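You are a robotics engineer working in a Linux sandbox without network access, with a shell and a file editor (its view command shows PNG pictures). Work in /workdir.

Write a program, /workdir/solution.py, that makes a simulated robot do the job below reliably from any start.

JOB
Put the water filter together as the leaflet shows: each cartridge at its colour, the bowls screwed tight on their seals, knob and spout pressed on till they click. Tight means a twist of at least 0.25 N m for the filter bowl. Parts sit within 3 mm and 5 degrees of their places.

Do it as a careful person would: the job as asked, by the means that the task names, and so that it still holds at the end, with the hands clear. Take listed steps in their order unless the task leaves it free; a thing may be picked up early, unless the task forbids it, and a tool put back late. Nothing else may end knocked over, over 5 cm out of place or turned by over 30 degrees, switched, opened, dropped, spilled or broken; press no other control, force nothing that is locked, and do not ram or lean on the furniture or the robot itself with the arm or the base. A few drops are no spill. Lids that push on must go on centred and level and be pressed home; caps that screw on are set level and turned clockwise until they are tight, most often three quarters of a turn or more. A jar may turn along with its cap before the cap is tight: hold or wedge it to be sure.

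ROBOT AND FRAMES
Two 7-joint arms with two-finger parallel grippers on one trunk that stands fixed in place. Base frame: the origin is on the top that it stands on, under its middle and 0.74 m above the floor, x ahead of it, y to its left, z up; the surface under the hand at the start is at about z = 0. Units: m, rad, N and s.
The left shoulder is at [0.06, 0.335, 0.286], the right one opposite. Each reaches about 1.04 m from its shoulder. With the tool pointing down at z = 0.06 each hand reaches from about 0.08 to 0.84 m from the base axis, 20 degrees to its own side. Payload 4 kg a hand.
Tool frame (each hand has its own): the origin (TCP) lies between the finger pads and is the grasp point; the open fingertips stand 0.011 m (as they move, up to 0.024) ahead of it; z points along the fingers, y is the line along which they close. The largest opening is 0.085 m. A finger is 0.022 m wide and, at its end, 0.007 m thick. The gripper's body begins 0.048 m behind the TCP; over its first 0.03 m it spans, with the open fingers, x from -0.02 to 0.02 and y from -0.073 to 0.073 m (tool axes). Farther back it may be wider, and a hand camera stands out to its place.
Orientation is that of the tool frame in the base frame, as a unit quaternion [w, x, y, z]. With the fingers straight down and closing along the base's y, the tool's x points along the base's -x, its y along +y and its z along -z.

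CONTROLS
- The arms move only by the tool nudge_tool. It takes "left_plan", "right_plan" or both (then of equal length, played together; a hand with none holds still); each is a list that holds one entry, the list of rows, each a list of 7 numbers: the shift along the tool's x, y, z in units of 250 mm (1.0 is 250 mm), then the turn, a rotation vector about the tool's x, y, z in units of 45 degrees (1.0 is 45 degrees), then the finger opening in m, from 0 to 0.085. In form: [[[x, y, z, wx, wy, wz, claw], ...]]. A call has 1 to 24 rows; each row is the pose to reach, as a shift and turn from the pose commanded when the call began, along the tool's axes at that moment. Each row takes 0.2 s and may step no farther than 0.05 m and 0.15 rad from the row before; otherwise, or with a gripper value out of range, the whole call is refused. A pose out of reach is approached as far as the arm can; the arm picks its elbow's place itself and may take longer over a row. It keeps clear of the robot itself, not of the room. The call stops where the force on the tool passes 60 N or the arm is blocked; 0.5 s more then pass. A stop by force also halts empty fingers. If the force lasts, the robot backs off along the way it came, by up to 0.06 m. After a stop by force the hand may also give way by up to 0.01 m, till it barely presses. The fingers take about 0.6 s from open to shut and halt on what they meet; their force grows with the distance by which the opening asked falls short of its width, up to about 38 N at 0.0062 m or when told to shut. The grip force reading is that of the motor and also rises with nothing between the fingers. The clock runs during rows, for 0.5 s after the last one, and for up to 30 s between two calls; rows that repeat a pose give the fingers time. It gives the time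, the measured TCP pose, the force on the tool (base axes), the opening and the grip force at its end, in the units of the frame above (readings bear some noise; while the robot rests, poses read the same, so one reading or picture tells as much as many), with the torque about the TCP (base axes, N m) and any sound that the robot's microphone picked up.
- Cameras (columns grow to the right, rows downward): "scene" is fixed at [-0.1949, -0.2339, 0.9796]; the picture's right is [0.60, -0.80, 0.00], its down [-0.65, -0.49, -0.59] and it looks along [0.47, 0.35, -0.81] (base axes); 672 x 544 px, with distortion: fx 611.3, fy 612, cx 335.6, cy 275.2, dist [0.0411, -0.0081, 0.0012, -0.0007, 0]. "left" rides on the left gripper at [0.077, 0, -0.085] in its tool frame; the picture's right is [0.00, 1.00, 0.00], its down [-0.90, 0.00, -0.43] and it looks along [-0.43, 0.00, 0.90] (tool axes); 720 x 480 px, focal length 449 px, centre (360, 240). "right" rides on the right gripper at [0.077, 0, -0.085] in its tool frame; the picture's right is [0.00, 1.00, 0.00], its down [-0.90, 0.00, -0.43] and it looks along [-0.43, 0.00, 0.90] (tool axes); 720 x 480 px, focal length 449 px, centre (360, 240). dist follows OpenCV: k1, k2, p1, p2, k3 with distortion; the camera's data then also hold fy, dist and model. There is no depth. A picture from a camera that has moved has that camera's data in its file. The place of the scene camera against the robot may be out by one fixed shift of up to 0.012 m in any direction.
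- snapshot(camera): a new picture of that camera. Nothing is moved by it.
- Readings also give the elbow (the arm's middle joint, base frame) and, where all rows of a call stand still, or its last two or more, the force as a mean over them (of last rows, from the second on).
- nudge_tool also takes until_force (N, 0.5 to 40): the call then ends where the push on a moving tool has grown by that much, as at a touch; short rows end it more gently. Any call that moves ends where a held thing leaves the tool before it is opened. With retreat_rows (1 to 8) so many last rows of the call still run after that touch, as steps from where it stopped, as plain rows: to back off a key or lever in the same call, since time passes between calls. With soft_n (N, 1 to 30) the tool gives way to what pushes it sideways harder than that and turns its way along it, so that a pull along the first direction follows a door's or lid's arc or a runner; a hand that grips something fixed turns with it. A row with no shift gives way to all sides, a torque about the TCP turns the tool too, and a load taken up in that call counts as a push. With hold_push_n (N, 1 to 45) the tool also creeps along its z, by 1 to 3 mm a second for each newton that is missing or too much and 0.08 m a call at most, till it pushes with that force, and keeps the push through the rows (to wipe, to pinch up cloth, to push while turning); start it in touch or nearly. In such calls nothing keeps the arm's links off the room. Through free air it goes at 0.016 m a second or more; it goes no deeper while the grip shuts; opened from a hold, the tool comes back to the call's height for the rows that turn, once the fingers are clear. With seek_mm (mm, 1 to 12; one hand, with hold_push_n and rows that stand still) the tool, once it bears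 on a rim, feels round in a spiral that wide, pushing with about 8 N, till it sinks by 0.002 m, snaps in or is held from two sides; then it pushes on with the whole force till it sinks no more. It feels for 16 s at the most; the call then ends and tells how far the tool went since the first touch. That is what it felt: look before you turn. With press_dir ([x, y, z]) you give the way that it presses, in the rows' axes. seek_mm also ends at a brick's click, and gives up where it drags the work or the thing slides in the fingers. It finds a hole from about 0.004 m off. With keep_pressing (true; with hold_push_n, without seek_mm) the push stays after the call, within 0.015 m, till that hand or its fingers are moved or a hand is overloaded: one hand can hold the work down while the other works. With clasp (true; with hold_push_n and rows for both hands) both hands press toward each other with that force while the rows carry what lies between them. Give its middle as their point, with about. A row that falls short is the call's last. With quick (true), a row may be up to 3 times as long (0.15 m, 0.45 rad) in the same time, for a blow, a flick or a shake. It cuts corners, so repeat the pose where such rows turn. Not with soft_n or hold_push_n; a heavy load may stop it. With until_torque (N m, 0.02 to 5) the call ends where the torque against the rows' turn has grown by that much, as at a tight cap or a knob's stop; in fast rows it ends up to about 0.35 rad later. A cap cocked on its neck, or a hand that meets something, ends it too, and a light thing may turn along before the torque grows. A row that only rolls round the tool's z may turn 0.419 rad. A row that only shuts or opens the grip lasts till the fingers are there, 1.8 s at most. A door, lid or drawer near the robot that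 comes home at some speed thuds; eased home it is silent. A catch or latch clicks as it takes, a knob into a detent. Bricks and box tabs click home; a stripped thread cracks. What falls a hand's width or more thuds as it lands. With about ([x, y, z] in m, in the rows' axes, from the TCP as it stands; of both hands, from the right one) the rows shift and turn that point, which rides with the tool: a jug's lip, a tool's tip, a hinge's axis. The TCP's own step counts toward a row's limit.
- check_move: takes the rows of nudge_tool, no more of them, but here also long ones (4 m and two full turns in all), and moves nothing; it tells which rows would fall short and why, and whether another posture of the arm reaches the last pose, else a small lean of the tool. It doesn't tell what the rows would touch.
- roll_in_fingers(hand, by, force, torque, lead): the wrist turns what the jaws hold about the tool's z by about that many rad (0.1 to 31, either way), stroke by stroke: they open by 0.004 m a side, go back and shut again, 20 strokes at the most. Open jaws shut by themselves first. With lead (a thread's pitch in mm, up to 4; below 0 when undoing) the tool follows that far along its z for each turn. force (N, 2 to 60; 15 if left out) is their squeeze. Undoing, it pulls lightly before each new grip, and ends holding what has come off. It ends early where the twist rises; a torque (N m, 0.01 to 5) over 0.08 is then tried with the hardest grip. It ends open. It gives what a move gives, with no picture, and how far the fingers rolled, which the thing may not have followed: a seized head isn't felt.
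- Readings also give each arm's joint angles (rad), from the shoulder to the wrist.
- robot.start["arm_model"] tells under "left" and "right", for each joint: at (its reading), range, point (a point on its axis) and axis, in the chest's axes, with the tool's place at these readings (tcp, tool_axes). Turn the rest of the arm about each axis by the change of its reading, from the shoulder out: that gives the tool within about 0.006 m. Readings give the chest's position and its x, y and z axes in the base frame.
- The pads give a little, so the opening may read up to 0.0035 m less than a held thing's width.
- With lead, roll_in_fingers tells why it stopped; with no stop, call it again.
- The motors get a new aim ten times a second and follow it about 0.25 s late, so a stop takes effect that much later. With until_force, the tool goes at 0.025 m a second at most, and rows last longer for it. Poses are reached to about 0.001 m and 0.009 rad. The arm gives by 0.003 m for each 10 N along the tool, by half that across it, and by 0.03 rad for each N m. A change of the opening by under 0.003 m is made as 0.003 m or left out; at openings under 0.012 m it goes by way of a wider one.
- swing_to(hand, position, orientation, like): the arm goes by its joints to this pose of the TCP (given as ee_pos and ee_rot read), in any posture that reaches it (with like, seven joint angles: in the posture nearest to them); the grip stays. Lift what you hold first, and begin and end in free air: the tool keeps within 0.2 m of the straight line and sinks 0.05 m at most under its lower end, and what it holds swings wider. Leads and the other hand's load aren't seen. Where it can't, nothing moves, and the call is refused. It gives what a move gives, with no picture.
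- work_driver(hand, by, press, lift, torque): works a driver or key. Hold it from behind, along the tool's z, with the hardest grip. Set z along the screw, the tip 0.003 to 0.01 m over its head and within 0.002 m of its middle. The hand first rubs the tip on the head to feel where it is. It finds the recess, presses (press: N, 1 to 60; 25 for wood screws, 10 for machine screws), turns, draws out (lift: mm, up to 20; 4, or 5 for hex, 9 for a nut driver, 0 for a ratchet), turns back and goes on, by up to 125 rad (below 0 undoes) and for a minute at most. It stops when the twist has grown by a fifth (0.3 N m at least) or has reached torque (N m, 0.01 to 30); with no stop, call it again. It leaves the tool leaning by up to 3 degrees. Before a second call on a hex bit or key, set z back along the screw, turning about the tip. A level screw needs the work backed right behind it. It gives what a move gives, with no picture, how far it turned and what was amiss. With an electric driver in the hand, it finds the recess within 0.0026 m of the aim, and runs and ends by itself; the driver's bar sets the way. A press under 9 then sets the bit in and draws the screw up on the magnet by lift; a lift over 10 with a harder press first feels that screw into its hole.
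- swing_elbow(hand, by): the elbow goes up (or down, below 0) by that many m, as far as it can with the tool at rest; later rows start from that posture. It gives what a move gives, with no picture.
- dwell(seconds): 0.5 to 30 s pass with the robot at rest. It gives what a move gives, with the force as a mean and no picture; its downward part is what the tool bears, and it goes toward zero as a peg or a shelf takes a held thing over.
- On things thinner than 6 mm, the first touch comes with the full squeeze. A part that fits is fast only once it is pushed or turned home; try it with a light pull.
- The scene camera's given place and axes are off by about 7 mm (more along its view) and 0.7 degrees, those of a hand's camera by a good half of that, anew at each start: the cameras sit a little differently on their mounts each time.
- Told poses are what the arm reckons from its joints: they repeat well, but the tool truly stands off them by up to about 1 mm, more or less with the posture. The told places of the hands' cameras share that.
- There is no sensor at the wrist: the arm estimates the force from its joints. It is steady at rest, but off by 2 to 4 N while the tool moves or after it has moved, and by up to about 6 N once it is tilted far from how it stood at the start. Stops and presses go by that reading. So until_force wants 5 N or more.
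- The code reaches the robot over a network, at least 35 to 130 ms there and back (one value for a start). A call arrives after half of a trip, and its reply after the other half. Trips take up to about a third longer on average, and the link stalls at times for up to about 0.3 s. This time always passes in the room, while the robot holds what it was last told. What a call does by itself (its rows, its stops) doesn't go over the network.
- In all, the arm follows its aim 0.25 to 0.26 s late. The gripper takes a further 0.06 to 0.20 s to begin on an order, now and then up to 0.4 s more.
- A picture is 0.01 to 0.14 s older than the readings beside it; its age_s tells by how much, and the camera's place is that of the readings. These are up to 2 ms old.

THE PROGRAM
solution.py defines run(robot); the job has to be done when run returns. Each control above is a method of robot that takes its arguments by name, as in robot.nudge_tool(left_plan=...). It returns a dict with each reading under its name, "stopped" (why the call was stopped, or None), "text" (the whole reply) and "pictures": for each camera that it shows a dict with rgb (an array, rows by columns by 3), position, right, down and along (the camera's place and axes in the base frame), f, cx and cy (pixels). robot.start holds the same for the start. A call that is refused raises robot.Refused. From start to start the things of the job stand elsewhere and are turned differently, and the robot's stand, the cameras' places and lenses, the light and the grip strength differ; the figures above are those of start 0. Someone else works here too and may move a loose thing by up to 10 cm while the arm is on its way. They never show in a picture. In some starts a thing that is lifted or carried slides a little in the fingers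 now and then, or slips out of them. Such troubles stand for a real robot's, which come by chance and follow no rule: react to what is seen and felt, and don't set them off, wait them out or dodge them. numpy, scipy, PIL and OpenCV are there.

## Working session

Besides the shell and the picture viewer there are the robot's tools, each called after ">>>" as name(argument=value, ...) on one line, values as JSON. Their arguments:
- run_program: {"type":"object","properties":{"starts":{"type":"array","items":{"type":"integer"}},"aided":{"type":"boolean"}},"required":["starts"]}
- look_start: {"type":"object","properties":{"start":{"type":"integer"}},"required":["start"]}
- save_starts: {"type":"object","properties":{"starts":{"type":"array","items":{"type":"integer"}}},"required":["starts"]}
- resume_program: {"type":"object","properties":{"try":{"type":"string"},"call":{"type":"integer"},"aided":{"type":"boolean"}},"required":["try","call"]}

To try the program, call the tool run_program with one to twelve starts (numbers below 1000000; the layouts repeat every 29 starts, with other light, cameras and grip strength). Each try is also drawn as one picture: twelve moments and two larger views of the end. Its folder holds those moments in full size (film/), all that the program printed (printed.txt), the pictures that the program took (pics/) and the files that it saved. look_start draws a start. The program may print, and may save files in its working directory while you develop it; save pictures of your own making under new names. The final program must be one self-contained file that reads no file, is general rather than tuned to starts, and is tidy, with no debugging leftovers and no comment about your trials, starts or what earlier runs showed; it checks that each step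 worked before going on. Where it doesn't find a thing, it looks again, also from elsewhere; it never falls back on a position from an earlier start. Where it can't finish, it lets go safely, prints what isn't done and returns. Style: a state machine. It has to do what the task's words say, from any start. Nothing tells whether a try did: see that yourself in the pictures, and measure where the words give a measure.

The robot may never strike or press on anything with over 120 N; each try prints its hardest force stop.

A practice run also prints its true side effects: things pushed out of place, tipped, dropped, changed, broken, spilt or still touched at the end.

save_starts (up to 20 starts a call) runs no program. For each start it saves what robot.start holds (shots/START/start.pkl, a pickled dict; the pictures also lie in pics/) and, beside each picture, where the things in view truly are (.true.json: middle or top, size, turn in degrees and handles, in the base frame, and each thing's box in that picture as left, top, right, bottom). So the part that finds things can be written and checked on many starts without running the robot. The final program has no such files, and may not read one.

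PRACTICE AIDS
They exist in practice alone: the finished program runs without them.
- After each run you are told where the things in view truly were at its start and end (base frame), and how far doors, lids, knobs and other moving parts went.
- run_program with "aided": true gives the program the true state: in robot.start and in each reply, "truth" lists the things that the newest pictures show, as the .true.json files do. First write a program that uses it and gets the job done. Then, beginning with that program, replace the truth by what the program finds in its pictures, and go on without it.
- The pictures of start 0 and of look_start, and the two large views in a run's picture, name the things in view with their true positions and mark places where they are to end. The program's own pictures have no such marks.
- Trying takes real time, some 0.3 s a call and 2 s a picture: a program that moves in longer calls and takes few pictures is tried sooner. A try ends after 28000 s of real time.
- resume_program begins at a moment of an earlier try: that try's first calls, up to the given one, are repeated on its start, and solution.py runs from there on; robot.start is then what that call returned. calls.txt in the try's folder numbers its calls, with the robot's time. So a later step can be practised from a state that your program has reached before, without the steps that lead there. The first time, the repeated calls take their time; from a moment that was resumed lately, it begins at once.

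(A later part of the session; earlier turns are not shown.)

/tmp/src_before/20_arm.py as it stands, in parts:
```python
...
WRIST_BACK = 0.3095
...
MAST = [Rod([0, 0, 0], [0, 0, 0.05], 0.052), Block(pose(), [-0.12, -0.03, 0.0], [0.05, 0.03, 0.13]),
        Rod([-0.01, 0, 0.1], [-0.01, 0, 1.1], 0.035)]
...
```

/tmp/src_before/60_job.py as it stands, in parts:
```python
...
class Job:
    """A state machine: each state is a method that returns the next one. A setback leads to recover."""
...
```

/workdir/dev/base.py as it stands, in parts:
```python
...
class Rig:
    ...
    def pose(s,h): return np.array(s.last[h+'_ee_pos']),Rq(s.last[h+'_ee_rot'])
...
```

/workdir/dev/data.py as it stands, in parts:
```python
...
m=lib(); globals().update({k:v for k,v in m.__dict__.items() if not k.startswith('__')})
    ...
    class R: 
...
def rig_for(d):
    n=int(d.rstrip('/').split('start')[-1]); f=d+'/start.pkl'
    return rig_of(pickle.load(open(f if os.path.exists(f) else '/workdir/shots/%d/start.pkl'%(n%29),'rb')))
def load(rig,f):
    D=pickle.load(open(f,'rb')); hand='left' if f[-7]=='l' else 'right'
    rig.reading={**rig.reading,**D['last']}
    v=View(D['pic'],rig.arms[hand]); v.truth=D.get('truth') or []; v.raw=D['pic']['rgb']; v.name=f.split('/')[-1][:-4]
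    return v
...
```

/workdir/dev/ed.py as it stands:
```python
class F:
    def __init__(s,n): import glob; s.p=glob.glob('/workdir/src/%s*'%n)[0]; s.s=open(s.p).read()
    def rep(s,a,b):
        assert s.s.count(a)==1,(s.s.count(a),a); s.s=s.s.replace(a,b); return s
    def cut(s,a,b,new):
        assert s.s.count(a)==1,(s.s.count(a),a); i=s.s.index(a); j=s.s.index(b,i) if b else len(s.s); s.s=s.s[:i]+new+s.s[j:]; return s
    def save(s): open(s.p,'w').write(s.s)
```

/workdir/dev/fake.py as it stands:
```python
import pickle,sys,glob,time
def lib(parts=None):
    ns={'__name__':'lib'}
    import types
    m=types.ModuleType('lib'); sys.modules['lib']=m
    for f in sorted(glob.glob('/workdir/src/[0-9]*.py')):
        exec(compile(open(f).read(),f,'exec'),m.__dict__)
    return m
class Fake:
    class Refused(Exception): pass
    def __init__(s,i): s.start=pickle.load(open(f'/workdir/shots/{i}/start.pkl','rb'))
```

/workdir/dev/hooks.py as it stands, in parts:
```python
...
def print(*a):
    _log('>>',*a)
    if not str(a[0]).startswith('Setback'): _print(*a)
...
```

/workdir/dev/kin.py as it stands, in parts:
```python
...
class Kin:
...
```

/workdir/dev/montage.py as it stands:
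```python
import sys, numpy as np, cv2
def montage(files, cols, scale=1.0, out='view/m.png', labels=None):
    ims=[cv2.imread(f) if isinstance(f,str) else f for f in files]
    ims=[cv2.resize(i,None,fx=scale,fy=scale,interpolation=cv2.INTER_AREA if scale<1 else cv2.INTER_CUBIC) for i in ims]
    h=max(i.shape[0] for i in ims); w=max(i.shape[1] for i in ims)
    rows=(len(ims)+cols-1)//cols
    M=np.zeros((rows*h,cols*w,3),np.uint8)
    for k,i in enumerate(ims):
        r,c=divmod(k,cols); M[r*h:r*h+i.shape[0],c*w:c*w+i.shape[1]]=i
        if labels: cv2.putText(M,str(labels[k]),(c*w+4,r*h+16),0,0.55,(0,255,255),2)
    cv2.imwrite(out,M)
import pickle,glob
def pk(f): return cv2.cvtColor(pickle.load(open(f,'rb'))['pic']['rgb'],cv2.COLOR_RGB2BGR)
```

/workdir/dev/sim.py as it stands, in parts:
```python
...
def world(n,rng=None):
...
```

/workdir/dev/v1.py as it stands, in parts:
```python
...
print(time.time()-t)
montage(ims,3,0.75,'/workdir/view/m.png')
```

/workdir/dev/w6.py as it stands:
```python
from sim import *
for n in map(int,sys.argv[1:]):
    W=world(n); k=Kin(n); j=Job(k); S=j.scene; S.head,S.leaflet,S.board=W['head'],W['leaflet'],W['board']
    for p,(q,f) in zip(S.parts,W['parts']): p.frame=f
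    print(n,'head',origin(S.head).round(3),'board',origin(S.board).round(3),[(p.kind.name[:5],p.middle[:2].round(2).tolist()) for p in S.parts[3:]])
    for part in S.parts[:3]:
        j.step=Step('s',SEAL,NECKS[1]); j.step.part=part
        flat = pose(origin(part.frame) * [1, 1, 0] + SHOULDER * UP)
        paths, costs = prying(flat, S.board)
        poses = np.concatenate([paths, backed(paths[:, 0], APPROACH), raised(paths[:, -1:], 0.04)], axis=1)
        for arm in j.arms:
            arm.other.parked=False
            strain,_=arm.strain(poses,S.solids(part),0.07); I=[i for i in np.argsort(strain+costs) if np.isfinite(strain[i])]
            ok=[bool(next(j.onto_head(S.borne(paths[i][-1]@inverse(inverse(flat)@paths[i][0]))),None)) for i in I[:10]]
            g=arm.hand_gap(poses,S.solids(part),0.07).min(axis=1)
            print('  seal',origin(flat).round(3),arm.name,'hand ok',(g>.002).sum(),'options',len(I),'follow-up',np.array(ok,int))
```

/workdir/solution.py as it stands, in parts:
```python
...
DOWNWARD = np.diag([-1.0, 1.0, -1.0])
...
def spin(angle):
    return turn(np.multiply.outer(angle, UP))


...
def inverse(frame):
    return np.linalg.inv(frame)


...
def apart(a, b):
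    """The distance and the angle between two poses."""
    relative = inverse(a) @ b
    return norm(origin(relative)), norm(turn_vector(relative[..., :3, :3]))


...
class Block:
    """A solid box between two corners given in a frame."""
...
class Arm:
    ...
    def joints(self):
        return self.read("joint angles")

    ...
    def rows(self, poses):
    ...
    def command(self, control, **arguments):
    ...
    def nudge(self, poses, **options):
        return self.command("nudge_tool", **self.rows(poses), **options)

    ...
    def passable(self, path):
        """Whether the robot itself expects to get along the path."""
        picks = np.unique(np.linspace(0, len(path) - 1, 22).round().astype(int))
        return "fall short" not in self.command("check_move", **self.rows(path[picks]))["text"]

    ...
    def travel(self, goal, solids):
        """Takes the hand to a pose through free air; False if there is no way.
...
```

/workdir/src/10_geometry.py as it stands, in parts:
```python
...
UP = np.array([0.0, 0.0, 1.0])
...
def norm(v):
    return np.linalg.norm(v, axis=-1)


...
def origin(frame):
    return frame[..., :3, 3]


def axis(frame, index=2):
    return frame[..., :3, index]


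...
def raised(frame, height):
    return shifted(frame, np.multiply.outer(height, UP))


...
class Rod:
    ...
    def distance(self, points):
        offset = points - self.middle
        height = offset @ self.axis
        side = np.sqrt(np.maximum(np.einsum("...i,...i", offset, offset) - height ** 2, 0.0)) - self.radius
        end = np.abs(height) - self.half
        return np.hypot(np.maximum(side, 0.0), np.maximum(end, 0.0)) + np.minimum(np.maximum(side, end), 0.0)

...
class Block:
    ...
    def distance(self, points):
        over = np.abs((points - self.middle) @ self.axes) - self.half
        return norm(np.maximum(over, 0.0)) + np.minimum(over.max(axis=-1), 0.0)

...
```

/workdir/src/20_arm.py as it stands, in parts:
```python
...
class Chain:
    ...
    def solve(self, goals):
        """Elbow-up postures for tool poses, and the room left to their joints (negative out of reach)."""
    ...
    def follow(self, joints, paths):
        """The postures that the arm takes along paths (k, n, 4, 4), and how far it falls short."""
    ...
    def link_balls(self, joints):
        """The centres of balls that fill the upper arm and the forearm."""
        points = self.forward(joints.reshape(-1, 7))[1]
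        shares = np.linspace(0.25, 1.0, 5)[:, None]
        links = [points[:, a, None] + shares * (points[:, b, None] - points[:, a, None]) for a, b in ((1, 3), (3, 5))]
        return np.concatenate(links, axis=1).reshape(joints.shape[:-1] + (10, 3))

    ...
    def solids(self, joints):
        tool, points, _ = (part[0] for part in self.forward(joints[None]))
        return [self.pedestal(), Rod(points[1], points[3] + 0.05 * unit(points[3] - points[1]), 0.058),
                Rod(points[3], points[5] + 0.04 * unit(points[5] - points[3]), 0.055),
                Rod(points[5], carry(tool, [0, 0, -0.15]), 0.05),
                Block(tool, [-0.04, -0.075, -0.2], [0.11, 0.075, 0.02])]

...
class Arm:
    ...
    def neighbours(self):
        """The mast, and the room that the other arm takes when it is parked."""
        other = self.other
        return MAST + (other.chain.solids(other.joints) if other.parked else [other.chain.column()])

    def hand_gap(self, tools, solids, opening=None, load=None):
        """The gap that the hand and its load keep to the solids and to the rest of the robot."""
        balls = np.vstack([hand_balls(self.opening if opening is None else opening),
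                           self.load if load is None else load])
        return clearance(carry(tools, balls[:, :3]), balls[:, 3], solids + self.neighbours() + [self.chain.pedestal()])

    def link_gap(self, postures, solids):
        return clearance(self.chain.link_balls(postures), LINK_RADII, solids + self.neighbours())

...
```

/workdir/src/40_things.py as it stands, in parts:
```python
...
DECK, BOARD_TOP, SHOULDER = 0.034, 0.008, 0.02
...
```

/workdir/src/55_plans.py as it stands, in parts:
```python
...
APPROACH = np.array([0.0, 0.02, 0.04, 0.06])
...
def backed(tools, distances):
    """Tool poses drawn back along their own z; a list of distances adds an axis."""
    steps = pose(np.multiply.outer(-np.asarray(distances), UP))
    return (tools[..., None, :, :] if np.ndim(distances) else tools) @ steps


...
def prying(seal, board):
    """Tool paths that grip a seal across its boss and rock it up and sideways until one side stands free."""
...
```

```bash
cd /workdir/dev; cat > w7.py <<'E'
from sim import *
np.set_printoptions(linewidth=200,suppress=True)
n,ip=int(sys.argv[1]),int(sys.argv[2])
W=world(n); k=Kin(n); j=Job(k); S=j.scene; S.head,S.leaflet,S.board=W['head'],W['leaflet'],W['board']
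for p,(q,f) in zip(S.parts,W['parts']): p.frame=f
part=S.parts[ip]
flat = pose(origin(part.frame) * [1, 1, 0] + SHOULDER * UP)
paths, costs = prying(flat, S.board)
choices = list(itertools.product((-1, 1), np.arange(-6, 6) *15, (-90, 90), (0, -12, 12, -24, 24)))
poses = np.concatenate([paths, backed(paths[:, 0], APPROACH), raised(paths[:, -1:], 0.04)], axis=1)
for arm in j.arms:
    g=arm.hand_gap(poses,S.solids(part),0.07).min(axis=1); I=np.flatnonzero(g>.002)[::int(sys.argv[3])]
    q,room=arm.chain.solve(poses[I,0]); rest,short=arm.chain.follow(q,poses[I]); wr=norm(origin(poses[I])-WRIST_BACK*axis(poses[I])-arm.chain.shoulder)
    for a,i in enumerate(I): print(arm.name,[int(c) for c in choices[i]],'gap %.3f wrist %.2f-%.2f room %.2f %.2f short %.3f link %.3f'%(g[i],wr[a].min(),wr[a].max(),room[a],arm.chain.room(rest[a]).min(),short[a].max(),arm.link_gap(rest[a],S.solids(part)).min()),q[a].round(2))
E
python w7.py 17 1 2; python w7.py 3 0 5
```

```text
left [-1, -30, -90, -24] gap 0.004 wrist 0.24-0.34 room 0.23 -0.03 short 0.022 link -0.032 [1.22 0.63 0.01 2.31 0.6  0.57 0.31]
left [-1, -15, -90, -12] gap 0.007 wrist 0.22-0.32 room 0.16 -0.09 short 0.035 link -0.023 [1.01 0.54 0.02 2.37 0.38 0.4  0.46]
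left [-1, -15, 90, 12] gap 0.007 wrist 0.22-0.32 room 0.16 -0.65 short 0.035 link -0.023 [ 1.01  0.54  0.02  2.37  0.38  0.4  -2.68]
left [-1, 0, -90, 0] gap 0.008 wrist 0.19-0.28 room 0.04 -0.19 short 0.045 link 0.006 [ 0.79  0.49 -0.    2.49  0.    0.16  0.76]
left [-1, 0, 90, 0] gap 0.008 wrist 0.19-0.28 room 0.04 -0.60 short 0.045 link 0.006 [ 0.79  0.49 -0.    2.49  0.    0.16 -2.39]
left [-1, 0, 90, 24] gap 0.005 wrist 0.32-0.39 room 0.15 -0.41 short 0.004 link 0.003 [ 1.05  0.66  0.    2.17  0.3   0.71 -2.91]
left [-1, 15, -90, -12] gap 0.004 wrist 0.29-0.34 room 0.22 0.13 short 0.013 link 0.011 [0.9  0.56 0.01 2.31 0.17 0.48 0.24]
left [-1, 15, 90, 0] gap 0.004 wrist 0.22-0.28 room 0.04 -0.78 short 0.033 link -0.007 [ 0.79  0.49 -0.    2.49  0.    0.16 -2.65]
left [-1, 15, 90, 12] gap 0.004 wrist 0.29-0.34 room 0.15 -0.57 short 0.013 link 0.011 [ 0.9   0.56  0.01  2.31  0.17  0.48 -2.91]
left [-1, 30, -90, 12] gap 0.004 wrist 0.18-0.20 room -0.17 -0.21 short 0.073 link 0.001 [ 0.65  0.51 -0.07  2.7   0.12 -0.27  0.2 ]
right [-1, -30, -90, -24] gap 0.004 wrist 0.37-0.43 room 0.23 0.19 short 0.009 link -0.082 [ 1.39  0.69  0.15  2.08  0.09 -0.03  2.83]
right [-1, -15, -90, -12] gap 0.007 wrist 0.45-0.45 room 0.08 -0.37 short 0.006 link -0.064 [ 1.21  0.71 -0.01  1.86 -0.06  0.37 -2.97]
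right [-1, -15, 90, 12] gap 0.007 wrist 0.45-0.45 room 0.68 0.66 short 0.006 link -0.064 [ 1.21  0.71 -0.01  1.86 -0.06  0.37  0.17]
right [-1, 0, -90, 0] gap 0.008 wrist 0.49-0.53 room 0.28 -0.16 short 0.004 link -0.046 [ 1.23  0.8   0.    1.6  -0.    0.74 -2.78]
right [-1, 0, 90, 0] gap 0.008 wrist 0.49-0.53 room 0.73 0.71 short 0.004 link -0.046 [ 1.23  0.8   0.    1.6  -0.    0.74  0.36]
right [-1, 0, 90, 24] gap 0.005 wrist 0.35-0.39 room 0.49 0.35 short 0.025 link 0.004 [ 0.9   0.72 -0.29  2.04 -0.31  0.03  0.81]
right [-1, 15, -90, -12] gap 0.004 wrist 0.39-0.46 room 0.73 0.42 short 0.014 link -0.015 [ 1.13  0.73 -0.02  1.81 -0.28  0.46 -2.19]
right [-1, 15, 90, 0] gap 0.004 wrist 0.45-0.53 room 0.73 0.69 short 0.008 link -0.040 [ 1.23  0.8   0.    1.6  -0.    0.74  0.62]
right [-1, 15, 90, 12] gap 0.004 wrist 0.39-0.46 room 0.73 0.48 short 0.014 link -0.015 [ 1.13  0.73 -0.02  1.81 -0.28  0.46  0.95]
right [-1, 30, -90, 12] gap 0.004 wrist 0.48-0.58 room 0.60 0.17 short 0.006 link -0.044 [ 1.32  0.89  0.    1.42  0.18  0.99 -2.46]
left [-1, -90, -90, 0] gap 0.007 wrist 0.24-0.27 room 0.01 -0.88 short 0.035 link 0.060 [ 0.2   0.48 -0.    2.53  0.01  0.14  3.  ]
left [-1, -90, 90, -12] gap 0.005 wrist 0.31-0.34 room 0.21 0.21 short 0.008 link 0.060 [ 0.17  0.55 -0.    2.32 -0.05  0.47 -0.06]
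left [-1, -75, -90, 12] gap 0.006 wrist 0.29-0.33 room 0.09 -0.61 short 0.012 link 0.060 [ 0.11  0.55 -0.01  2.33 -0.14  0.46  2.96]
left [-1, -75, 90, -24] gap 0.004 wrist 0.35-0.40 room 0.39 0.35 short 0.002 link 0.060 [ 0.06  0.67 -0.    2.14 -0.15  0.74 -0.12]
left [-1, -30, -90, -12] gap 0.002 wrist 0.11-0.25 room -0.06 -0.57 short 0.081 link 0.060 [0.77 0.52 0.38 2.59 0.65 0.04 1.07]
left [-1, -15, -90, -12] gap 0.007 wrist 0.13-0.27 room 0.00 -0.45 short 0.102 link 0.060 [0.6  0.51 0.15 2.53 0.79 0.19 0.65]
left [-1, -15, 90, 12] gap 0.007 wrist 0.13-0.27 room 0.00 -0.45 short 0.102 link 0.060 [ 0.6   0.51  0.15  2.53  0.79  0.19 -2.49]
left [-1, 0, -90, -24] gap 0.005 wrist 0.21-0.31 room 0.15 -0.14 short 0.179 link -0.048 [0.69 0.61 0.01 2.39 0.73 0.51 0.26]
left [-1, 15, -90, 0] gap 0.006 wrist 0.14-0.27 room 0.00 -0.37 short 0.040 link 0.060 [ 0.2   0.48 -0.    2.53  0.01  0.14  1.17]
left [-1, 15, 90, 12] gap 0.004 wrist 0.19-0.30 room 0.10 -0.81 short 0.049 link 0.044 [ 0.46  0.53  0.03  2.43  0.47  0.35 -2.65]
left [1, 60, 90, 12] gap 0.003 wrist 0.18-0.27 room -0.19 -0.19 short 0.024 link 0.060 [-0.03  0.51 -0.12  2.72  0.18 -0.28  0.35]
left [1, 75, 90, 0] gap 0.005 wrist 0.24-0.29 room 0.00 0.00 short 0.027 link 0.060 [ 0.2   0.48 -0.    2.53  0.01  0.14  0.12]
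right [-1, -90, -90, 0] gap 0.007 wrist 0.66-0.78 room 0.40 -0.50 short 0.053 link 0.043 [ 1.21  1.08  0.    0.95 -0.    1.12  1.87]
right [-1, -90, 90, -12] gap 0.005 wrist 0.68-0.79 room 0.33 -0.84 short 0.062 link -0.032 [ 1.11  1.15 -0.    0.8  -0.2   1.28 -1.11]
right [-1, -75, -90, 12] gap 0.006 wrist 0.69-0.79 room 0.27 -0.11 short 0.059 link 0.060 [ 1.12  1.2  -0.    0.68 -0.17  1.38  2.25]
right [-1, -75, 90, -24] gap 0.004 wrist 0.73-0.82 room 0.01 -0.50 short 0.083 link 0.021 [ 1.05  1.45 -0.    0.17 -0.32  1.79 -0.89]
right [-1, -30, -90, -24] gap 0.004 wrist 0.51-0.57 room 0.44 0.43 short 0.005 link -0.046 [1.29 0.87 0.05 1.57 0.27 0.32 2.61]
right [-1, -15, -90, -24] gap 0.005 wrist 0.50-0.53 room -0.01 -0.31 short 0.005 link -0.066 [ 1.19  0.86 -0.01  1.58 -0.04  0.28 -3.06]
right [-1, 0, -90, 0] gap 0.007 wrist 0.63-0.66 room 0.21 -0.07 short 0.002 link 0.000 [ 1.21  1.08  0.    0.95 -0.    1.12 -2.85]
right [-1, 0, 90, 0] gap 0.007 wrist 0.63-0.66 room 0.40 0.37 short 0.002 link 0.000 [ 1.21  1.08  0.    0.95 -0.    1.12  0.29]
right [-1, 15, -90, -24] gap 0.002 wrist 0.48-0.55 room 0.67 0.67 short 0.005 link 0.037 [ 1.06  0.9  -0.03  1.48 -0.53  0.48 -2.02]
right [1, 60, -90, -12] gap 0.003 wrist 0.67-0.79 room 0.34 -0.23 short 0.051 link 0.047 [1.3  1.14 0.   0.83 0.21 1.25 1.17]
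right [1, 75, 90, 0] gap 0.005 wrist 0.66-0.78 room 0.40 -0.98 short 0.050 link -0.006 [ 1.21  1.08  0.    0.95 -0.    1.12 -1.54]
```

```bash
cd /workdir/dev; cat > e_a.py <<'E'
from ed import F
F('60').rep('''np.concatenate([paths, backed(paths[:, 0], APPROACH), raised(paths[:, -1:], 0.04)], axis=1)''','''np.concatenate([backed(paths[:, 0], APPROACH[:0:-1]), paths, raised(paths[:, -1:], 0.04)], axis=1)''').save()
E
python e_a.py; sed -i 's/np.concatenate(\[paths, backed(paths\[:, 0\], APPROACH), /np.concatenate([backed(paths[:, 0], APPROACH[:0:-1]), paths, /' w6.py w7.py; python w6.py 3 10 17 19 24 | grep -v head; python w7.py 17 1 2
```

```text
  seal [0.292 0.281 0.02 ] left hand ok 58 options 7 follow-up [1 1 1 1 1 1 1]
  seal [0.292 0.281 0.02 ] right hand ok 53 options 2 follow-up [1 1]
  seal [0.286 0.201 0.02 ] left hand ok 32 options 0 follow-up []
  seal [0.286 0.201 0.02 ] right hand ok 32 options 2 follow-up [1 1]
  seal [0.281 0.121 0.02 ] left hand ok 20 options 0 follow-up []
  seal [0.281 0.121 0.02 ] right hand ok 20 options 4 follow-up [1 1 1 1]
  seal [0.232 0.405 0.02 ] left hand ok 67 options 6 follow-up [1 1 1 1 1 1]
  seal [0.232 0.405 0.02 ] right hand ok 60 options 4 follow-up [1 1 1 1]
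  seal [0.215 0.327 0.02 ] left hand ok 23 options 2 follow-up [1 1]
  seal [0.215 0.327 0.02 ] right hand ok 21 options 8 follow-up [1 1 1 1 1 1 1 1]
  seal [0.199 0.249 0.02 ] left hand ok 22 options 0 follow-up []
  seal [0.199 0.249 0.02 ] right hand ok 20 options 12 follow-up [1 1 1 1 1 1 1 1 1 1]
  seal [0.231 0.233 0.02 ] left hand ok 25 options 5 follow-up [1 1 1 1 1]
  seal [0.231 0.233 0.02 ] right hand ok 20 options 19 follow-up [1 1 1 1 1 1 1 1 1 1]
  seal [0.232 0.153 0.02 ] left hand ok 19 options 0 follow-up []
  seal [0.232 0.153 0.02 ] right hand ok 19 options 2 follow-up [1 1]
  seal [0.234 0.073 0.02 ] left hand ok 18 options 0 follow-up []
  seal [0.234 0.073 0.02 ] right hand ok 18 options 1 follow-up [1]
  seal [0.18  0.127 0.02 ] left hand ok 50 options 1 follow-up [1]
  seal [0.18  0.127 0.02 ] right hand ok 46 options 24 follow-up [1 1 1 1 1 1 1 1 1 1]
  seal [0.177 0.047 0.02 ] left hand ok 20 options 0 follow-up []
  seal [0.177 0.047 0.02 ] right hand ok 20 options 0 follow-up []
  seal [ 0.175 -0.033  0.02 ] left hand ok 8 options 1 follow-up [1]
  seal [ 0.175 -0.033  0.02 ] right hand ok 8 options 0 follow-up []
  seal [0.212 0.103 0.02 ] left hand ok 98 options 18 follow-up [1 1 1 1 1 1 1 1 1 1]
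  seal [0.212 0.103 0.02 ] right hand ok 94 options 57 follow-up [1 1 1 1 1 1 1 1 1 1]
  seal [0.224 0.024 0.02 ] left hand ok 42 options 3 follow-up [1 1 1]
  seal [0.224 0.024 0.02 ] right hand ok 42 options 10 follow-up [1 1 1 1 1 1 1 1 1 1]
  seal [ 0.235 -0.056  0.02 ] left hand ok 18 options 2 follow-up [1 1]
  seal [ 0.235 -0.056  0.02 ] right hand ok 18 options 0 follow-up []
left [-1, -30, -90, -24] gap 0.004 wrist 0.24-0.34 room 0.31 -0.03 short 0.000 link -0.032 [1.27 0.48 0.   2.22 0.43 0.78 0.45]
left [-1, -15, -90, -12] gap 0.007 wrist 0.22-0.32 room 0.24 -0.09 short 0.000 link -0.023 [1.03 0.37 0.   2.29 0.25 0.64 0.58]
left [-1, -15, 90, 12] gap 0.007 wrist 0.22-0.32 room 0.24 -0.09 short 0.000 link -0.023 [ 1.03  0.37  0.    2.29  0.25  0.64 -2.56]
left [-1, 0, -90, 0] gap 0.008 wrist 0.19-0.28 room 0.10 -0.19 short 0.002 link 0.007 [ 0.79  0.27 -0.    2.43  0.    0.44  0.76]
left [-1, 0, 90, 0] gap 0.008 wrist 0.19-0.28 room 0.10 -0.19 short 0.002 link 0.007 [ 0.79  0.27 -0.    2.43  0.    0.44 -2.38]
left [-1, 0, 90, 24] gap 0.005 wrist 0.32-0.39 room 0.20 -0.36 short 0.000 link -0.002 [ 1.08  0.55  0.    2.07  0.23  0.92 -2.85]
left [-1, 15, -90, -12] gap 0.004 wrist 0.29-0.34 room 0.31 0.13 short 0.000 link 0.008 [0.91 0.4  0.   2.22 0.12 0.71 0.28]
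left [-1, 15, 90, 0] gap 0.004 wrist 0.22-0.28 room 0.10 -0.09 short 0.000 link -0.007 [ 0.79  0.27 -0.    2.43  0.    0.44 -2.64]
left [-1, 15, 90, 12] gap 0.004 wrist 0.29-0.34 room 0.20 -0.38 short 0.000 link 0.008 [ 0.91  0.4   0.    2.22  0.12  0.71 -2.86]
left [-1, 30, -90, 12] gap 0.004 wrist 0.18-0.20 room -0.12 -0.20 short 0.002 link 0.060 [ 0.61  0.19 -0.08  2.65 -0.49  0.11  0.82]
right [-1, -30, -90, -24] gap 0.004 wrist 0.37-0.43 room 0.40 0.40 short 0.001 link -0.084 [1.4  0.52 0.14 2.13 0.27 0.09 2.65]
right [-1, -15, -90, -12] gap 0.007 wrist 0.45-0.45 room 0.07 -0.28 short 0.001 link -0.064 [ 1.21  0.58 -0.    1.86 -0.05  0.5  -2.98]
right [-1, -15, 90, 12] gap 0.007 wrist 0.45-0.45 room 0.67 0.66 short 0.001 link -0.064 [ 1.21  0.58 -0.    1.86 -0.05  0.5   0.16]
right [-1, 0, -90, 0] gap 0.008 wrist 0.49-0.53 room 0.28 -0.12 short 0.001 link -0.046 [ 1.23  0.7   0.    1.56 -0.    0.88 -2.78]
right [-1, 0, 90, 0] gap 0.008 wrist 0.49-0.53 room 0.71 0.71 short 0.001 link -0.046 [ 1.23  0.7   0.    1.56 -0.    0.88  0.36]
right [-1, 0, 90, 24] gap 0.005 wrist 0.35-0.39 room 0.45 0.36 short 0.001 link 0.028 [ 0.95  0.55 -0.17  2.08 -0.64  0.18  1.12]
right [-1, 15, -90, -12] gap 0.004 wrist 0.39-0.46 room 0.73 0.48 short 0.001 link -0.015 [ 1.12  0.6  -0.    1.8  -0.25  0.59 -2.22]
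right [-1, 15, 90, 0] gap 0.004 wrist 0.45-0.53 room 0.71 0.69 short 0.001 link -0.040 [ 1.23  0.7   0.    1.56 -0.    0.88  0.62]
right [-1, 15, 90, 12] gap 0.004 wrist 0.39-0.46 room 0.73 0.48 short 0.001 link -0.015 [ 1.12  0.6  -0.    1.8  -0.25  0.59  0.92]
right [-1, 30, -90, 12] gap 0.004 wrist 0.48-0.58 room 0.60 0.20 short 0.001 link -0.045 [ 1.34  0.81  0.    1.35  0.16  1.13 -2.44]
```

```bash
cd /workdir/dev; cat >> w7.py <<'E'
i=choices.index((-1,0,90,0)); arm=j.arms[1]; q,_=arm.chain.solve(poses[[i],0]); rest,_=arm.chain.follow(q,poses[[i]]); print(rest[0].round(2)); B=arm.chain.link_balls(rest[0,-2]); print(B.round(3))
for s in S.solids(part)+arm.neighbours():
    d=s.distance(B)-LINK_RADII
    if d.min()<.02: print(s.middle,s.bound,d.round(3))
E
python w7.py 17 1 20
```

```text
left [-1, -30, -90, -24] gap 0.004 wrist 0.24-0.34 room 0.31 -0.03 short 0.001 link -0.032 [1.27 0.48 0.   2.22 0.43 0.78 0.45]
right [-1, -30, -90, -24] gap 0.004 wrist 0.37-0.43 room 0.40 0.40 short 0.001 link -0.084 [1.4  0.52 0.14 2.13 0.27 0.09 2.65]
[[ 1.23  0.7   0.    1.56 -0.    0.88  0.36]
 [ 1.23  0.73  0.    1.58 -0.    0.83  0.36]
 [ 1.23  0.76  0.    1.59 -0.    0.78  0.36]
 [ 1.23  0.8   0.    1.6  -0.    0.74  0.36]
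 [ 1.34  0.78  0.09  1.65  0.06  0.68  0.26]
 [ 1.47  0.78  0.18  1.69  0.13  0.64  0.14]
 [ 1.55  0.78  0.23  1.71  0.16  0.62  0.08]
 [ 1.62  0.79  0.29  1.72  0.19  0.6   0.02]
 [ 1.67  0.8   0.32  1.73  0.21  0.6  -0.03]
 [ 1.67  0.72  0.32  1.71  0.21  0.69 -0.  ]]
[[ 0.058 -0.254  0.359]
 [ 0.052 -0.197  0.413]
 [ 0.047 -0.141  0.468]
 [ 0.041 -0.084  0.523]
 [ 0.036 -0.028  0.577]
 [ 0.054  0.017  0.515]
 [ 0.068  0.051  0.469]
 [ 0.082  0.084  0.422]
 [ 0.096  0.117  0.376]
 [ 0.11   0.151  0.329]]
[-0.01  0.    0.6 ] 0.5012235030403104 [ 0.173  0.117  0.062  0.008 -0.046 -0.024  0.003  0.035  0.068  0.103]
```

```bash
cd /workdir/dev; cat > x_mast.py <<'E'

def run(robot):
    j=Job(robot); S=j.scene; L,R=j.arms
    sol=[Block(pose(), [0.1, -1.0, 0.0], [1.2, 1.0, 0.12]),Block(pose(), [0.45, -1.0, 0.0], [1.2, 1.0, 0.3])]
    rest=pose(L.chain.shoulder*[1,1,0],spin(1.4))@pose([.32,0,.48],spin(np.pi)@DOWNWARD)
    L.parked=L.travel(rest,sol); print(L.parked)
    board=pose([0,0,0],spin(-np.pi/2))
    for place in ([.232,.153,.17],[.177,.047,.17]):
        paths,_=prying(pose(place),board)
        choices = list(itertools.product((-1, 1), np.arange(-6, 6) *15, (-90, 90), (0, -12, 12, -24, 24)))
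        path=paths[choices.index((-1,0,90,0))]
        print(R.travel(path[0],sol),R.joints.round(2))
        path=np.concatenate([path,path[-1:]@inverse(path[-2])@path[-1]@inverse(path[-2])@path[-1]])
        Q,_=R.chain.follow(R.joints,path[None])
        print(R.command('check_move',**R.rows(path))['text'][:400])
        for p,q in zip(path[1:],Q[0,1:]):
            r=R.nudge(p[None]); print(R.joints.round(2),q.round(2),'gap %.3f %.3f'%(R.link_gap(R.joints,[]),R.link_gap(q,[])),np.round(apart(R.tool,p),3),r['stopped'],r['right_elbow'],'reach' in r['text'])
        R.nudge(path[-2::-1])
        for by in (0.03,-0.03,-0.03):
            try: r=R.command('swing_elbow',hand='right',by=by); print(by,R.joints.round(2),r['right_elbow'],r['stopped'],r['text'][:100])
            except Setback as e: print(e)
E
cd ..; cat src/[0-9]*.py dev/x_mast.py > solution.py
```

```text
(no output)
```

>>> run_program(starts=[17])

```text
start 17: the program ran to its end; ended at 40 s after 29 calls; force stops 0; side effects: none; picture: runs/035_start17/film.png
truly, at the start (base frame, m): rubber seal middle [0.231, 0.233, 0.023], turned -89.0 degrees; white cartridge middle [0.284, 0.334, 0.052], turned 51.0 degrees; rubber seal middle [0.233, 0.153, 0.023], turned -89.0 degrees; green cartridge middle [0.423, 0.355, 0.052], turned 46.0 degrees; rubber seal middle [0.234, 0.073, 0.023], turned -89.0 degrees; black cartridge middle [0.13, 0.208, 0.052], turned -69.0 degrees; filter bowl middle [0.217, -0.292, 0.028], turned 117.0 degrees; filter bowl middle [0.51, -0.301, 0.028], turned 22.0 degrees; filter bowl middle [0.366, -0.388, 0.028], turned -6.0 degrees; spout middle [0.236, -0.031, 0.086], turned 1.0 degrees; tap knob middle [0.18, -0.083, 0.013], turned 156.0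 degrees; leaflet middle [0.538, 0.022, 0.133], turned -98.0 degrees; parts board middle [0.233, 0.121, 0.016], turned -89.0 degrees
truly, at the end (base frame, m): white cartridge middle [0.284, 0.334, 0.052], turned 51.0 degrees; rubber seal middle [0.233, 0.153, 0.023], turned -89.0 degrees; green cartridge middle [0.423, 0.355, 0.052], turned 46.0 degrees; rubber seal middle [0.234, 0.073, 0.023], turned -89.0 degrees; black cartridge middle [0.13, 0.208, 0.052], turned -69.0 degrees; spout middle [0.236, -0.031, 0.086], turned 1.0 degrees; tap knob middle [0.18, -0.083, 0.013], turned 156.0 degrees; parts board middle [0.233, 0.121, 0.016], turned -89.0 degrees; leaflet middle [0.538, 0.022, 0.133], turned -98.0 degrees
0.15] [ 1.32  0.56 -0.18  1.56  0.47  1.05 -0.15] gap 0.042 0.042 [0.001 0.002] None [0.1199, -0.1168, 0.6439] False
[ 1.36  0.55 -0.17  1.58  0.51  1.05 -0.2 ] [ 1.36  0.56 -0.17  1.58  0.51  1.05 -0.19] gap 0.031 0.031 [0.001 0.004] None [0.112, -0.116, 0.644] False
[ 1.43  0.56 -0.14  1.6   0.58  1.05 -0.28] [ 1.43  0.56 -0.13  1.6   0.57  1.05 -0.28] gap 0.011 0.010 [0.001 0.006] None [0.097, -0.1101, 0.6422] False
0.03 [ 1.03  0.61 -0.32  1.44  0.21  1.12  0.18] [0.1881, -0.127, 0.6319] None clock: 21.2
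left_ee_pos: [0.1146, 0.6442, 0.4814]
left_ee_rot: [-0.005, 0.764, 0.645, 0.0]
left_cont
-0.03 [ 0.78  0.72 -0.8   1.43  0.53  1.21 -0.08] [0.26, -0.1399, 0.6041] None clock: 22.9
left_ee_pos: [0.1146, 0.6442, 0.4814]
left_ee_rot: [-0.005, 0.764, 0.645, 0.0]
left_cont
-0.03 [ 0.7   0.82 -1.03  1.42  0.7   1.3  -0.2 ] [0.298, -0.143, 0.578] None clock: 24.2
left_ee_pos: [0.1146, 0.6442, 0.4814]
left_ee_rot: [-0.005, 0.764, 0.645, 0.0]
left_cont
True [ 1.24  0.34 -0.03  1.86  0.01  0.94  0.29]
every row is in reach
[ 1.35  0.32 -0.    1.89  0.13  0.91  0.14] [ 1.35  0.32 -0.    1.89  0.13  0.91  0.14] gap 0.053 0.052 [0.    0.003] None [0.095, -0.2009, 0.685] False
[ 1.46  0.32  0.02  1.92  0.26  0.9  -0.03] [ 1.46  0.32  0.03  1.91  0.25  0.9  -0.02] gap 0.023 0.022 [0.001 0.005] None [0.0799, -0.201, 0.686] False
[ 1.52  0.32  0.03  1.92  0.32  0.9  -0.12] [ 1.53  0.32  0.04  1.93  0.32  0.9  -0.12] gap 0.005 0.005 [0.001 0.005] None [0.0719, -0.197, 0.685] False
[ 1.58  0.32  0.04  1.94  0.39  0.9  -0.21] [ 1.59  0.33  0.05  1.94  0.38  0.9  -0.21] gap -0.013 -0.012 [0.001 0.006] None [0.064, -0.197, 0.6851] False
[ 1.62  0.34  0.05  1.94  0.42  0.92 -0.27] [ 1.63  0.33  0.06  1.94  0.42  0.91 -0.27] gap -0.023 -0.025 [0.001 0.009] None [0.0591, -0.1899, 0.6832] False
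[ 1.7   0.35  0.06  1.96  0.5   0.93 -0.39] [ 1.71  0.35  0.08  1.96  0.5   0.93 -0.39] gap -0.049 -0.049 [0.001 0.006] None [0.0459, -0.1839, 0.6799] False
0.03 [ 1.23  0.34 -0.05  1.86  0.02  0.94  0.28] [0.1111, -0.201, 0.6832] None clock: 36.0
left_ee_pos: [0.1146, 0.6441, 0.4814]
left_ee_rot: [-0.005, 0.764, 0.645, 0.0]
left_cont
-0.03 [ 0.61  0.51 -0.95  1.84  0.49  1.03 -0.18] [0.2301, -0.221, 0.655] None clock: 38.5
left_ee_pos: [0.1146, 0.6442, 0.4814]
left_ee_rot: [-0.005, 0.764, 0.645, 0.0]
left_cont
-0.03 [ 0.48  0.66 -1.23  1.84  0.69  1.15 -0.39] [0.29, -0.2209, 0.621] None clock: 39.9
left_ee_pos: [0.1146, 0.6442, 0.4814]
left_ee_rot: [-0.005, 0.764, 0.645, 0.0]
left_cont
```

View /workdir/runs/035_start17/film.png

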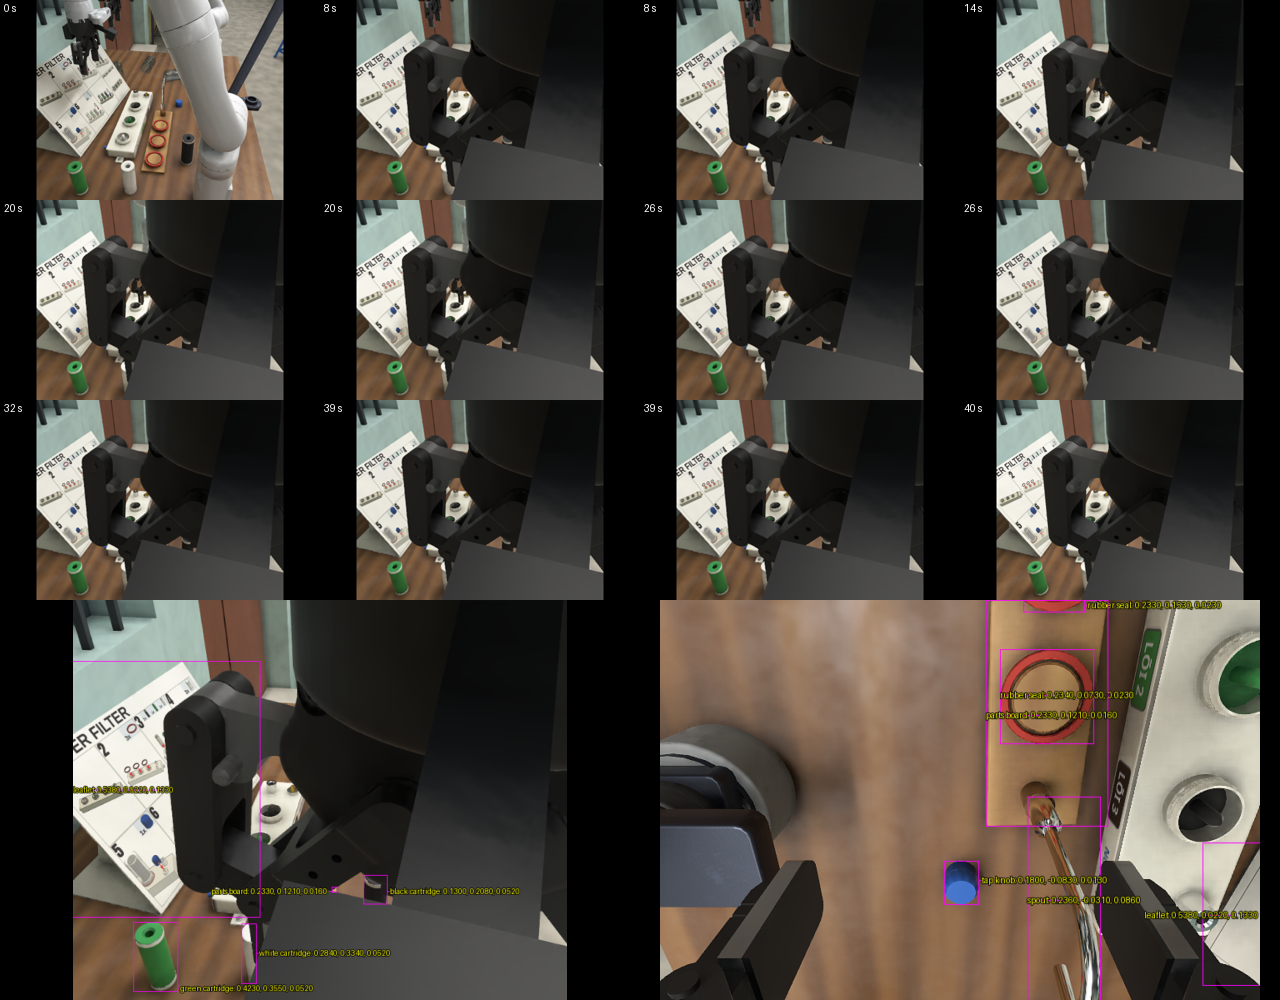

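```bash
cd /workdir; head -12 runs/035_start17/printed.txt; cd dev; cat > w8.py <<'E'
from data import *
np.set_printoptions(linewidth=200,suppress=True)
r=rig_for('/workdir/runs/035_start17'); R=r.arms['right']
q=np.array([ 1.7,   0.35 , 0.06 , 1.96 , 0.5  , 0.93, -0.39]); B=R.chain.link_balls(q); print(B.round(3)); print([(s.distance(B)-LINK_RADII).round(3) for s in MAST]); print(r.reading['arm_model'].keys())
for n in (0,5,16,17,20): print(n,pickle.load(open(f'/workdir/shots/{n}/start.pkl','rb'))['pictures']['scene']['position'])
E
python w8.py
```

```text
True
True [ 1.03  0.61 -0.32  1.44  0.2   1.13  0.18]
every row is in reach
[ 1.12  0.58 -0.28  1.49  0.28  1.08  0.08] [ 1.12  0.58 -0.28  1.48  0.29  1.09  0.08] gap 0.060 0.060 [0.001 0.004] None [0.165, -0.1271, 0.6389] False
[ 1.21  0.56 -0.23  1.53  0.38  1.06 -0.02] [ 1.21  0.56 -0.23  1.52  0.38  1.06 -0.02] gap 0.060 0.060 [0.001 0.004] None [0.144, -0.1229, 0.6432] False
[ 1.26  0.56 -0.21  1.54  0.43  1.06 -0.09] [ 1.27  0.56 -0.21  1.54  0.43  1.06 -0.08] gap 0.057 0.057 [0.001 0.004] None [0.1321, -0.1201, 0.6429] False
[ 1.32  0.56 -0.18  1.56  0.48  1.05 -0.15] [ 1.32  0.56 -0.18  1.56  0.47  1.05 -0.15] gap 0.042 0.042 [0.001 0.002] None [0.1199, -0.1168, 0.6439] False
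[ 1.36  0.55 -0.17  1.58  0.51  1.05 -0.2 ] [ 1.36  0.56 -0.17  1.58  0.51  1.05 -0.19] gap 0.031 0.031 [0.001 0.004] None [0.112, -0.116, 0.644] False
[ 1.43  0.56 -0.14  1.6   0.58  1.05 -0.28] [ 1.43  0.56 -0.13  1.6   0.57  1.05 -0.28] gap 0.011 0.010 [0.001 0.006] None [0.097, -0.1101, 0.6422] False
0.03 [ 1.03  0.61 -0.32  1.44  0.21  1.12  0.18] [0.1881, -0.127, 0.6319] None clock: 21.2
left_ee_pos: [0.1146, 0.6442, 0.4814]
left_ee_rot: [-0.005, 0.764, 0.645, 0.0]
[[ 0.061 -0.294  0.385]
 [ 0.057 -0.267  0.459]
 [ 0.054 -0.24   0.533]
 [ 0.05  -0.213  0.607]
 [ 0.047 -0.186  0.681]
 [ 0.042 -0.128  0.628]
 [ 0.038 -0.085  0.588]
 [ 0.035 -0.041  0.549]
 [ 0.031  0.002  0.509]
 [ 0.028  0.046  0.469]]
[array([0.361, 0.409, 0.465, 0.526, 0.582, 0.529, 0.485, 0.444, 0.404, 0.364]), array([0.312, 0.35 , 0.399, 0.456, 0.509, 0.453, 0.407, 0.364, 0.324, 0.284]), array([ 0.212,  0.185,  0.158,  0.131,  0.095,  0.048,  0.007, -0.029, -0.049, -0.031])]
dict_keys(['left', 'right'])
0 [-0.1949 -0.2339  0.9796]
5 [-0.1428 -0.2768  0.8961]
16 [ 1.4455 -0.2635  0.6452]
17 [0.1342 0.7348 0.632 ]
20 [1.2234 0.3731 0.7381]
```

```bash
cd /workdir/dev; cat > w9.py <<'E'
from data import *
ims=[]
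for n in range(29):
    p=pickle.load(open(f'/workdir/shots/{n}/start.pkl','rb'))['pictures']['scene']
    Rm=np.array([p['right'],p['down'],p['along']]); pr=lambda X:(lambda s:s[:,:2]/s[:,2:]*p['f']+[p['cx'],p['cy']])((np.array(X)-p['position'])@Rm.T)
    z=np.arange(0,1.01,.05); u=pr(np.column_stack([0*z,0*z,z])); inside=((u>0)&(u<[672,544])).all(1)
    if inside.sum()>4:
        print(n,p['position'],z[inside].round(2)[[0,-1]]); im=cv2.cvtColor(p['rgb'],cv2.COLOR_RGB2BGR)
        for x,c in ((0,(0,255,255)),(-.05,(255,0,255)),(-.1,(0,255,0))):
            for q in pr(np.column_stack([0*z+x,0*z,z])): cv2.circle(im,tuple(np.clip(q,-9999,9999).astype(int).tolist()),2,c,-1)
        cv2.putText(im,str(n),(5,25),0,.9,(0,0,255),2); ims.append(im)
montage(ims[:6],3,.8,'/workdir/view/m.png')
E
python w9.py
```

```text
0 [-0.1949 -0.2339  0.9796] [0.  0.8]
1 [-0.0655 -0.2912  0.8817] [0.   0.65]
2 [0.0773 0.8298 0.6643] [0.   0.45]
3 [0.0771 0.1628 1.0448] [0.  0.7]
4 [-0.2583 -0.3784  0.9586] [0.  0.7]
5 [-0.1428 -0.2768  0.8961] [0.  0.7]
6 [-0.1204 -0.556   0.8858] [0.  0.6]
7 [ 0.0868 -0.0707  1.1248] [0.   0.85]
8 [-0.0351 -0.0062  1.0563] [0. 1.]
9 [-0.5392  0.7958  0.8034] [0.   0.65]
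10 [-0.2074 -0.3393  0.807 ] [0.   0.65]
11 [-0.1765 -0.2901  0.9659] [0.   0.75]
12 [-0.2682 -0.4603  0.6278] [0.  0.5]
13 [-0.1595 -0.3532  0.9047] [0.  0.7]
14 [-0.4308 -0.561   1.1559] [0.  0.8]
15 [-0.7147 -1.2262  1.5877] [0. 1.]
16 [ 1.4455 -0.2635  0.6452] [0.   0.35]
17 [0.1342 0.7348 0.632 ] [0.   0.45]
18 [-0.344   1.154   1.2829] [0.   0.75]
19 [-0.9474  1.2812  1.5106] [0. 1.]
20 [1.2234 0.3731 0.7381] [0.   0.35]
21 [0.1158 0.8671 0.6548] [0.   0.45]
22 [-0.08   -0.4763  0.8845] [0.   0.65]
23 [-0.3471 -0.5482  0.6433] [0.  0.6]
24 [-0.1474 -0.549   0.9545] [0.   0.55]
25 [-0.0809 -0.449   0.8605] [0.   0.65]
26 [-3.0000e-04  1.5763e+00  9.9480e-01] [0.  0.7]
27 [ 0.0248 -0.142   1.008 ] [0.   0.75]
28 [-0.262  -0.3905  0.8318] [0.   0.65]
```

View /workdir/view/m.png

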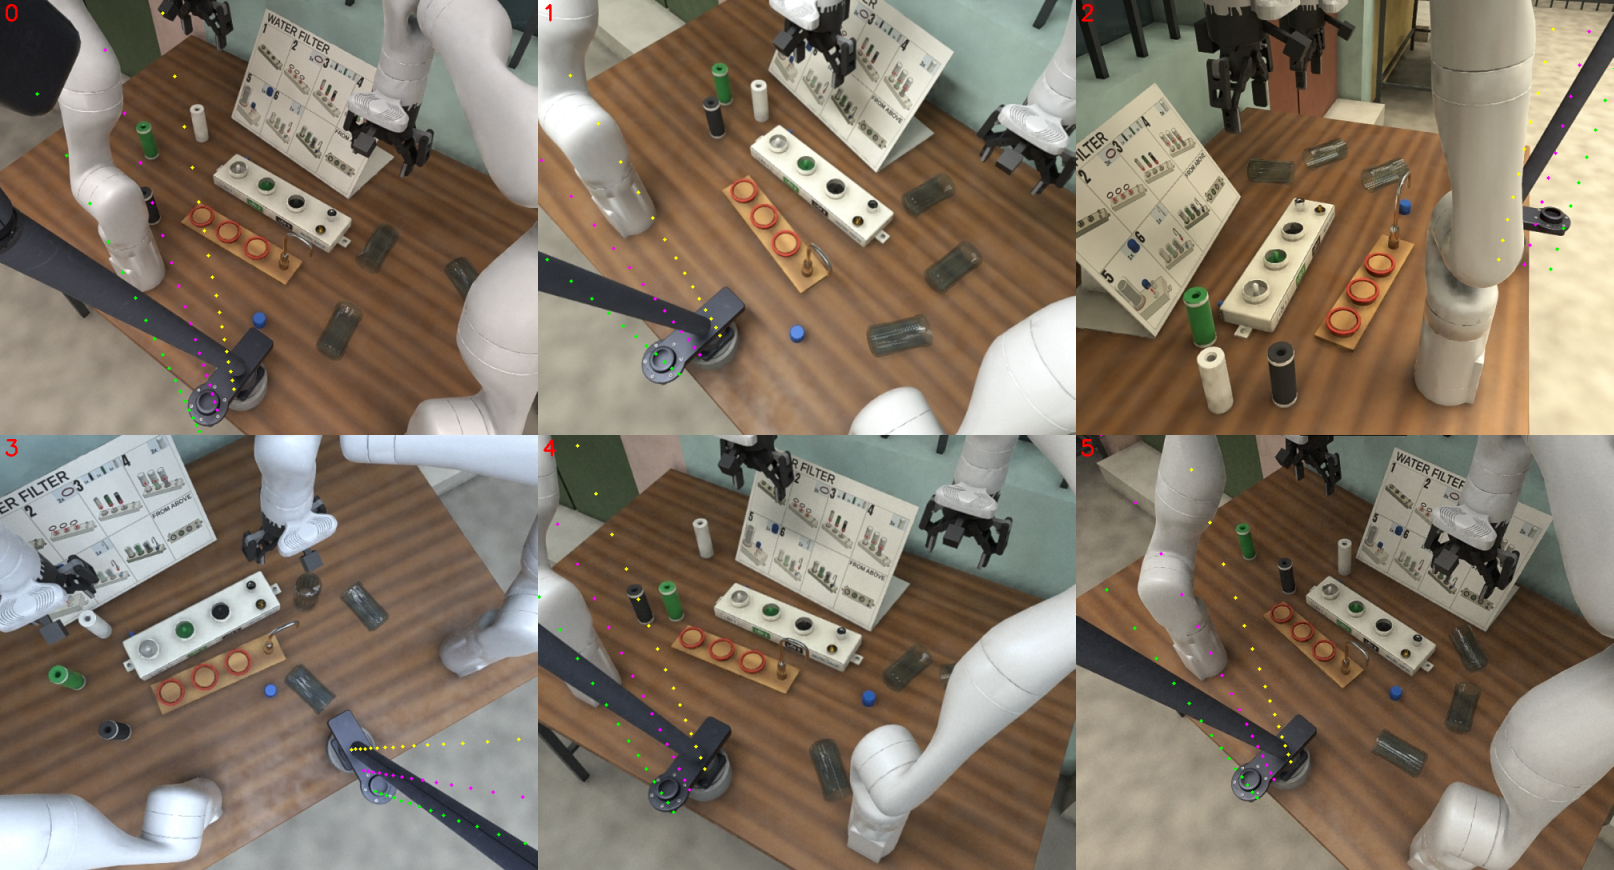

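```bash
cd /workdir/dev; cat > w9.py <<'E'
from data import *
for n,off,px in ((0,(0,0),[(225,358),(110,292),(20,235),(60,260),(20,225),(20,262),(40,80),(80,30),(45,113),(270,342),(255,330),(207,402)]),(1,(538,0),[(700,322),(620,297),(545,272),(545,252),(545,290)]),(4,(538,435),[(690,738),(610,685),(545,645)]),(5,(1076,435),[(1280,740),(1180,690),(1085,642)])):
    p=pickle.load(open(f'/workdir/shots/{n}/start.pkl','rb'))['pictures']['scene']
    Rm=np.array([p['right'],p['down'],p['along']]); u=(np.array(px)-off)/.8; d=np.column_stack([(u-[p['cx'],p['cy']])/p['f'],np.ones(len(u))])@Rm; c=np.array(p['position'])
    print(n,(c-d*c[1]/d[:,1:2])[:,[0,2]].round(3).tolist())
ims=[]
for n in (15,19,18,26):
    p=pickle.load(open(f'/workdir/shots/{n}/start.pkl','rb'))['pictures']['scene']
    Rm=np.array([p['right'],p['down'],p['along']]); pr=lambda X:(lambda s:s[:,:2]/s[:,2:]*p['f']+[p['cx'],p['cy']])((np.array(X)-p['position'])@Rm.T)
    z=np.arange(0,1.01,.1); im=cv2.cvtColor(p['rgb'],cv2.COLOR_RGB2BGR)
    for x,c in ((0,(0,255,255)),(-.1,(255,0,255)),(-.2,(0,255,0))):
        for q in pr(np.column_stack([0*z+x,0*z,z])): cv2.circle(im,tuple(np.clip(q,-9999,9999).astype(int).tolist()),2,c,-1)
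    ims.append(im)
montage(ims,2,1,'/workdir/view/m.png')
E
python w9.py
```

```text
0 [[-0.006, 0.184], [-0.118, 0.592], [-0.151, 0.719], [-0.139, 0.673], [-0.147, 0.726], [-0.161, 0.699], [-0.095, 0.806], [-0.061, 0.82], [-0.101, 0.786], [0.119, 0.005], [0.074, 0.151], [-0.065, 0.096]]
1 [[-0.018, 0.126], [-0.079, 0.363], [-0.109, 0.488], [-0.096, 0.511], [-0.121, 0.465]]
4 [[-0.006, 0.144], [-0.083, 0.423], [-0.121, 0.549]]
5 [[-0.007, 0.146], [-0.099, 0.483], [-0.136, 0.619]]
```

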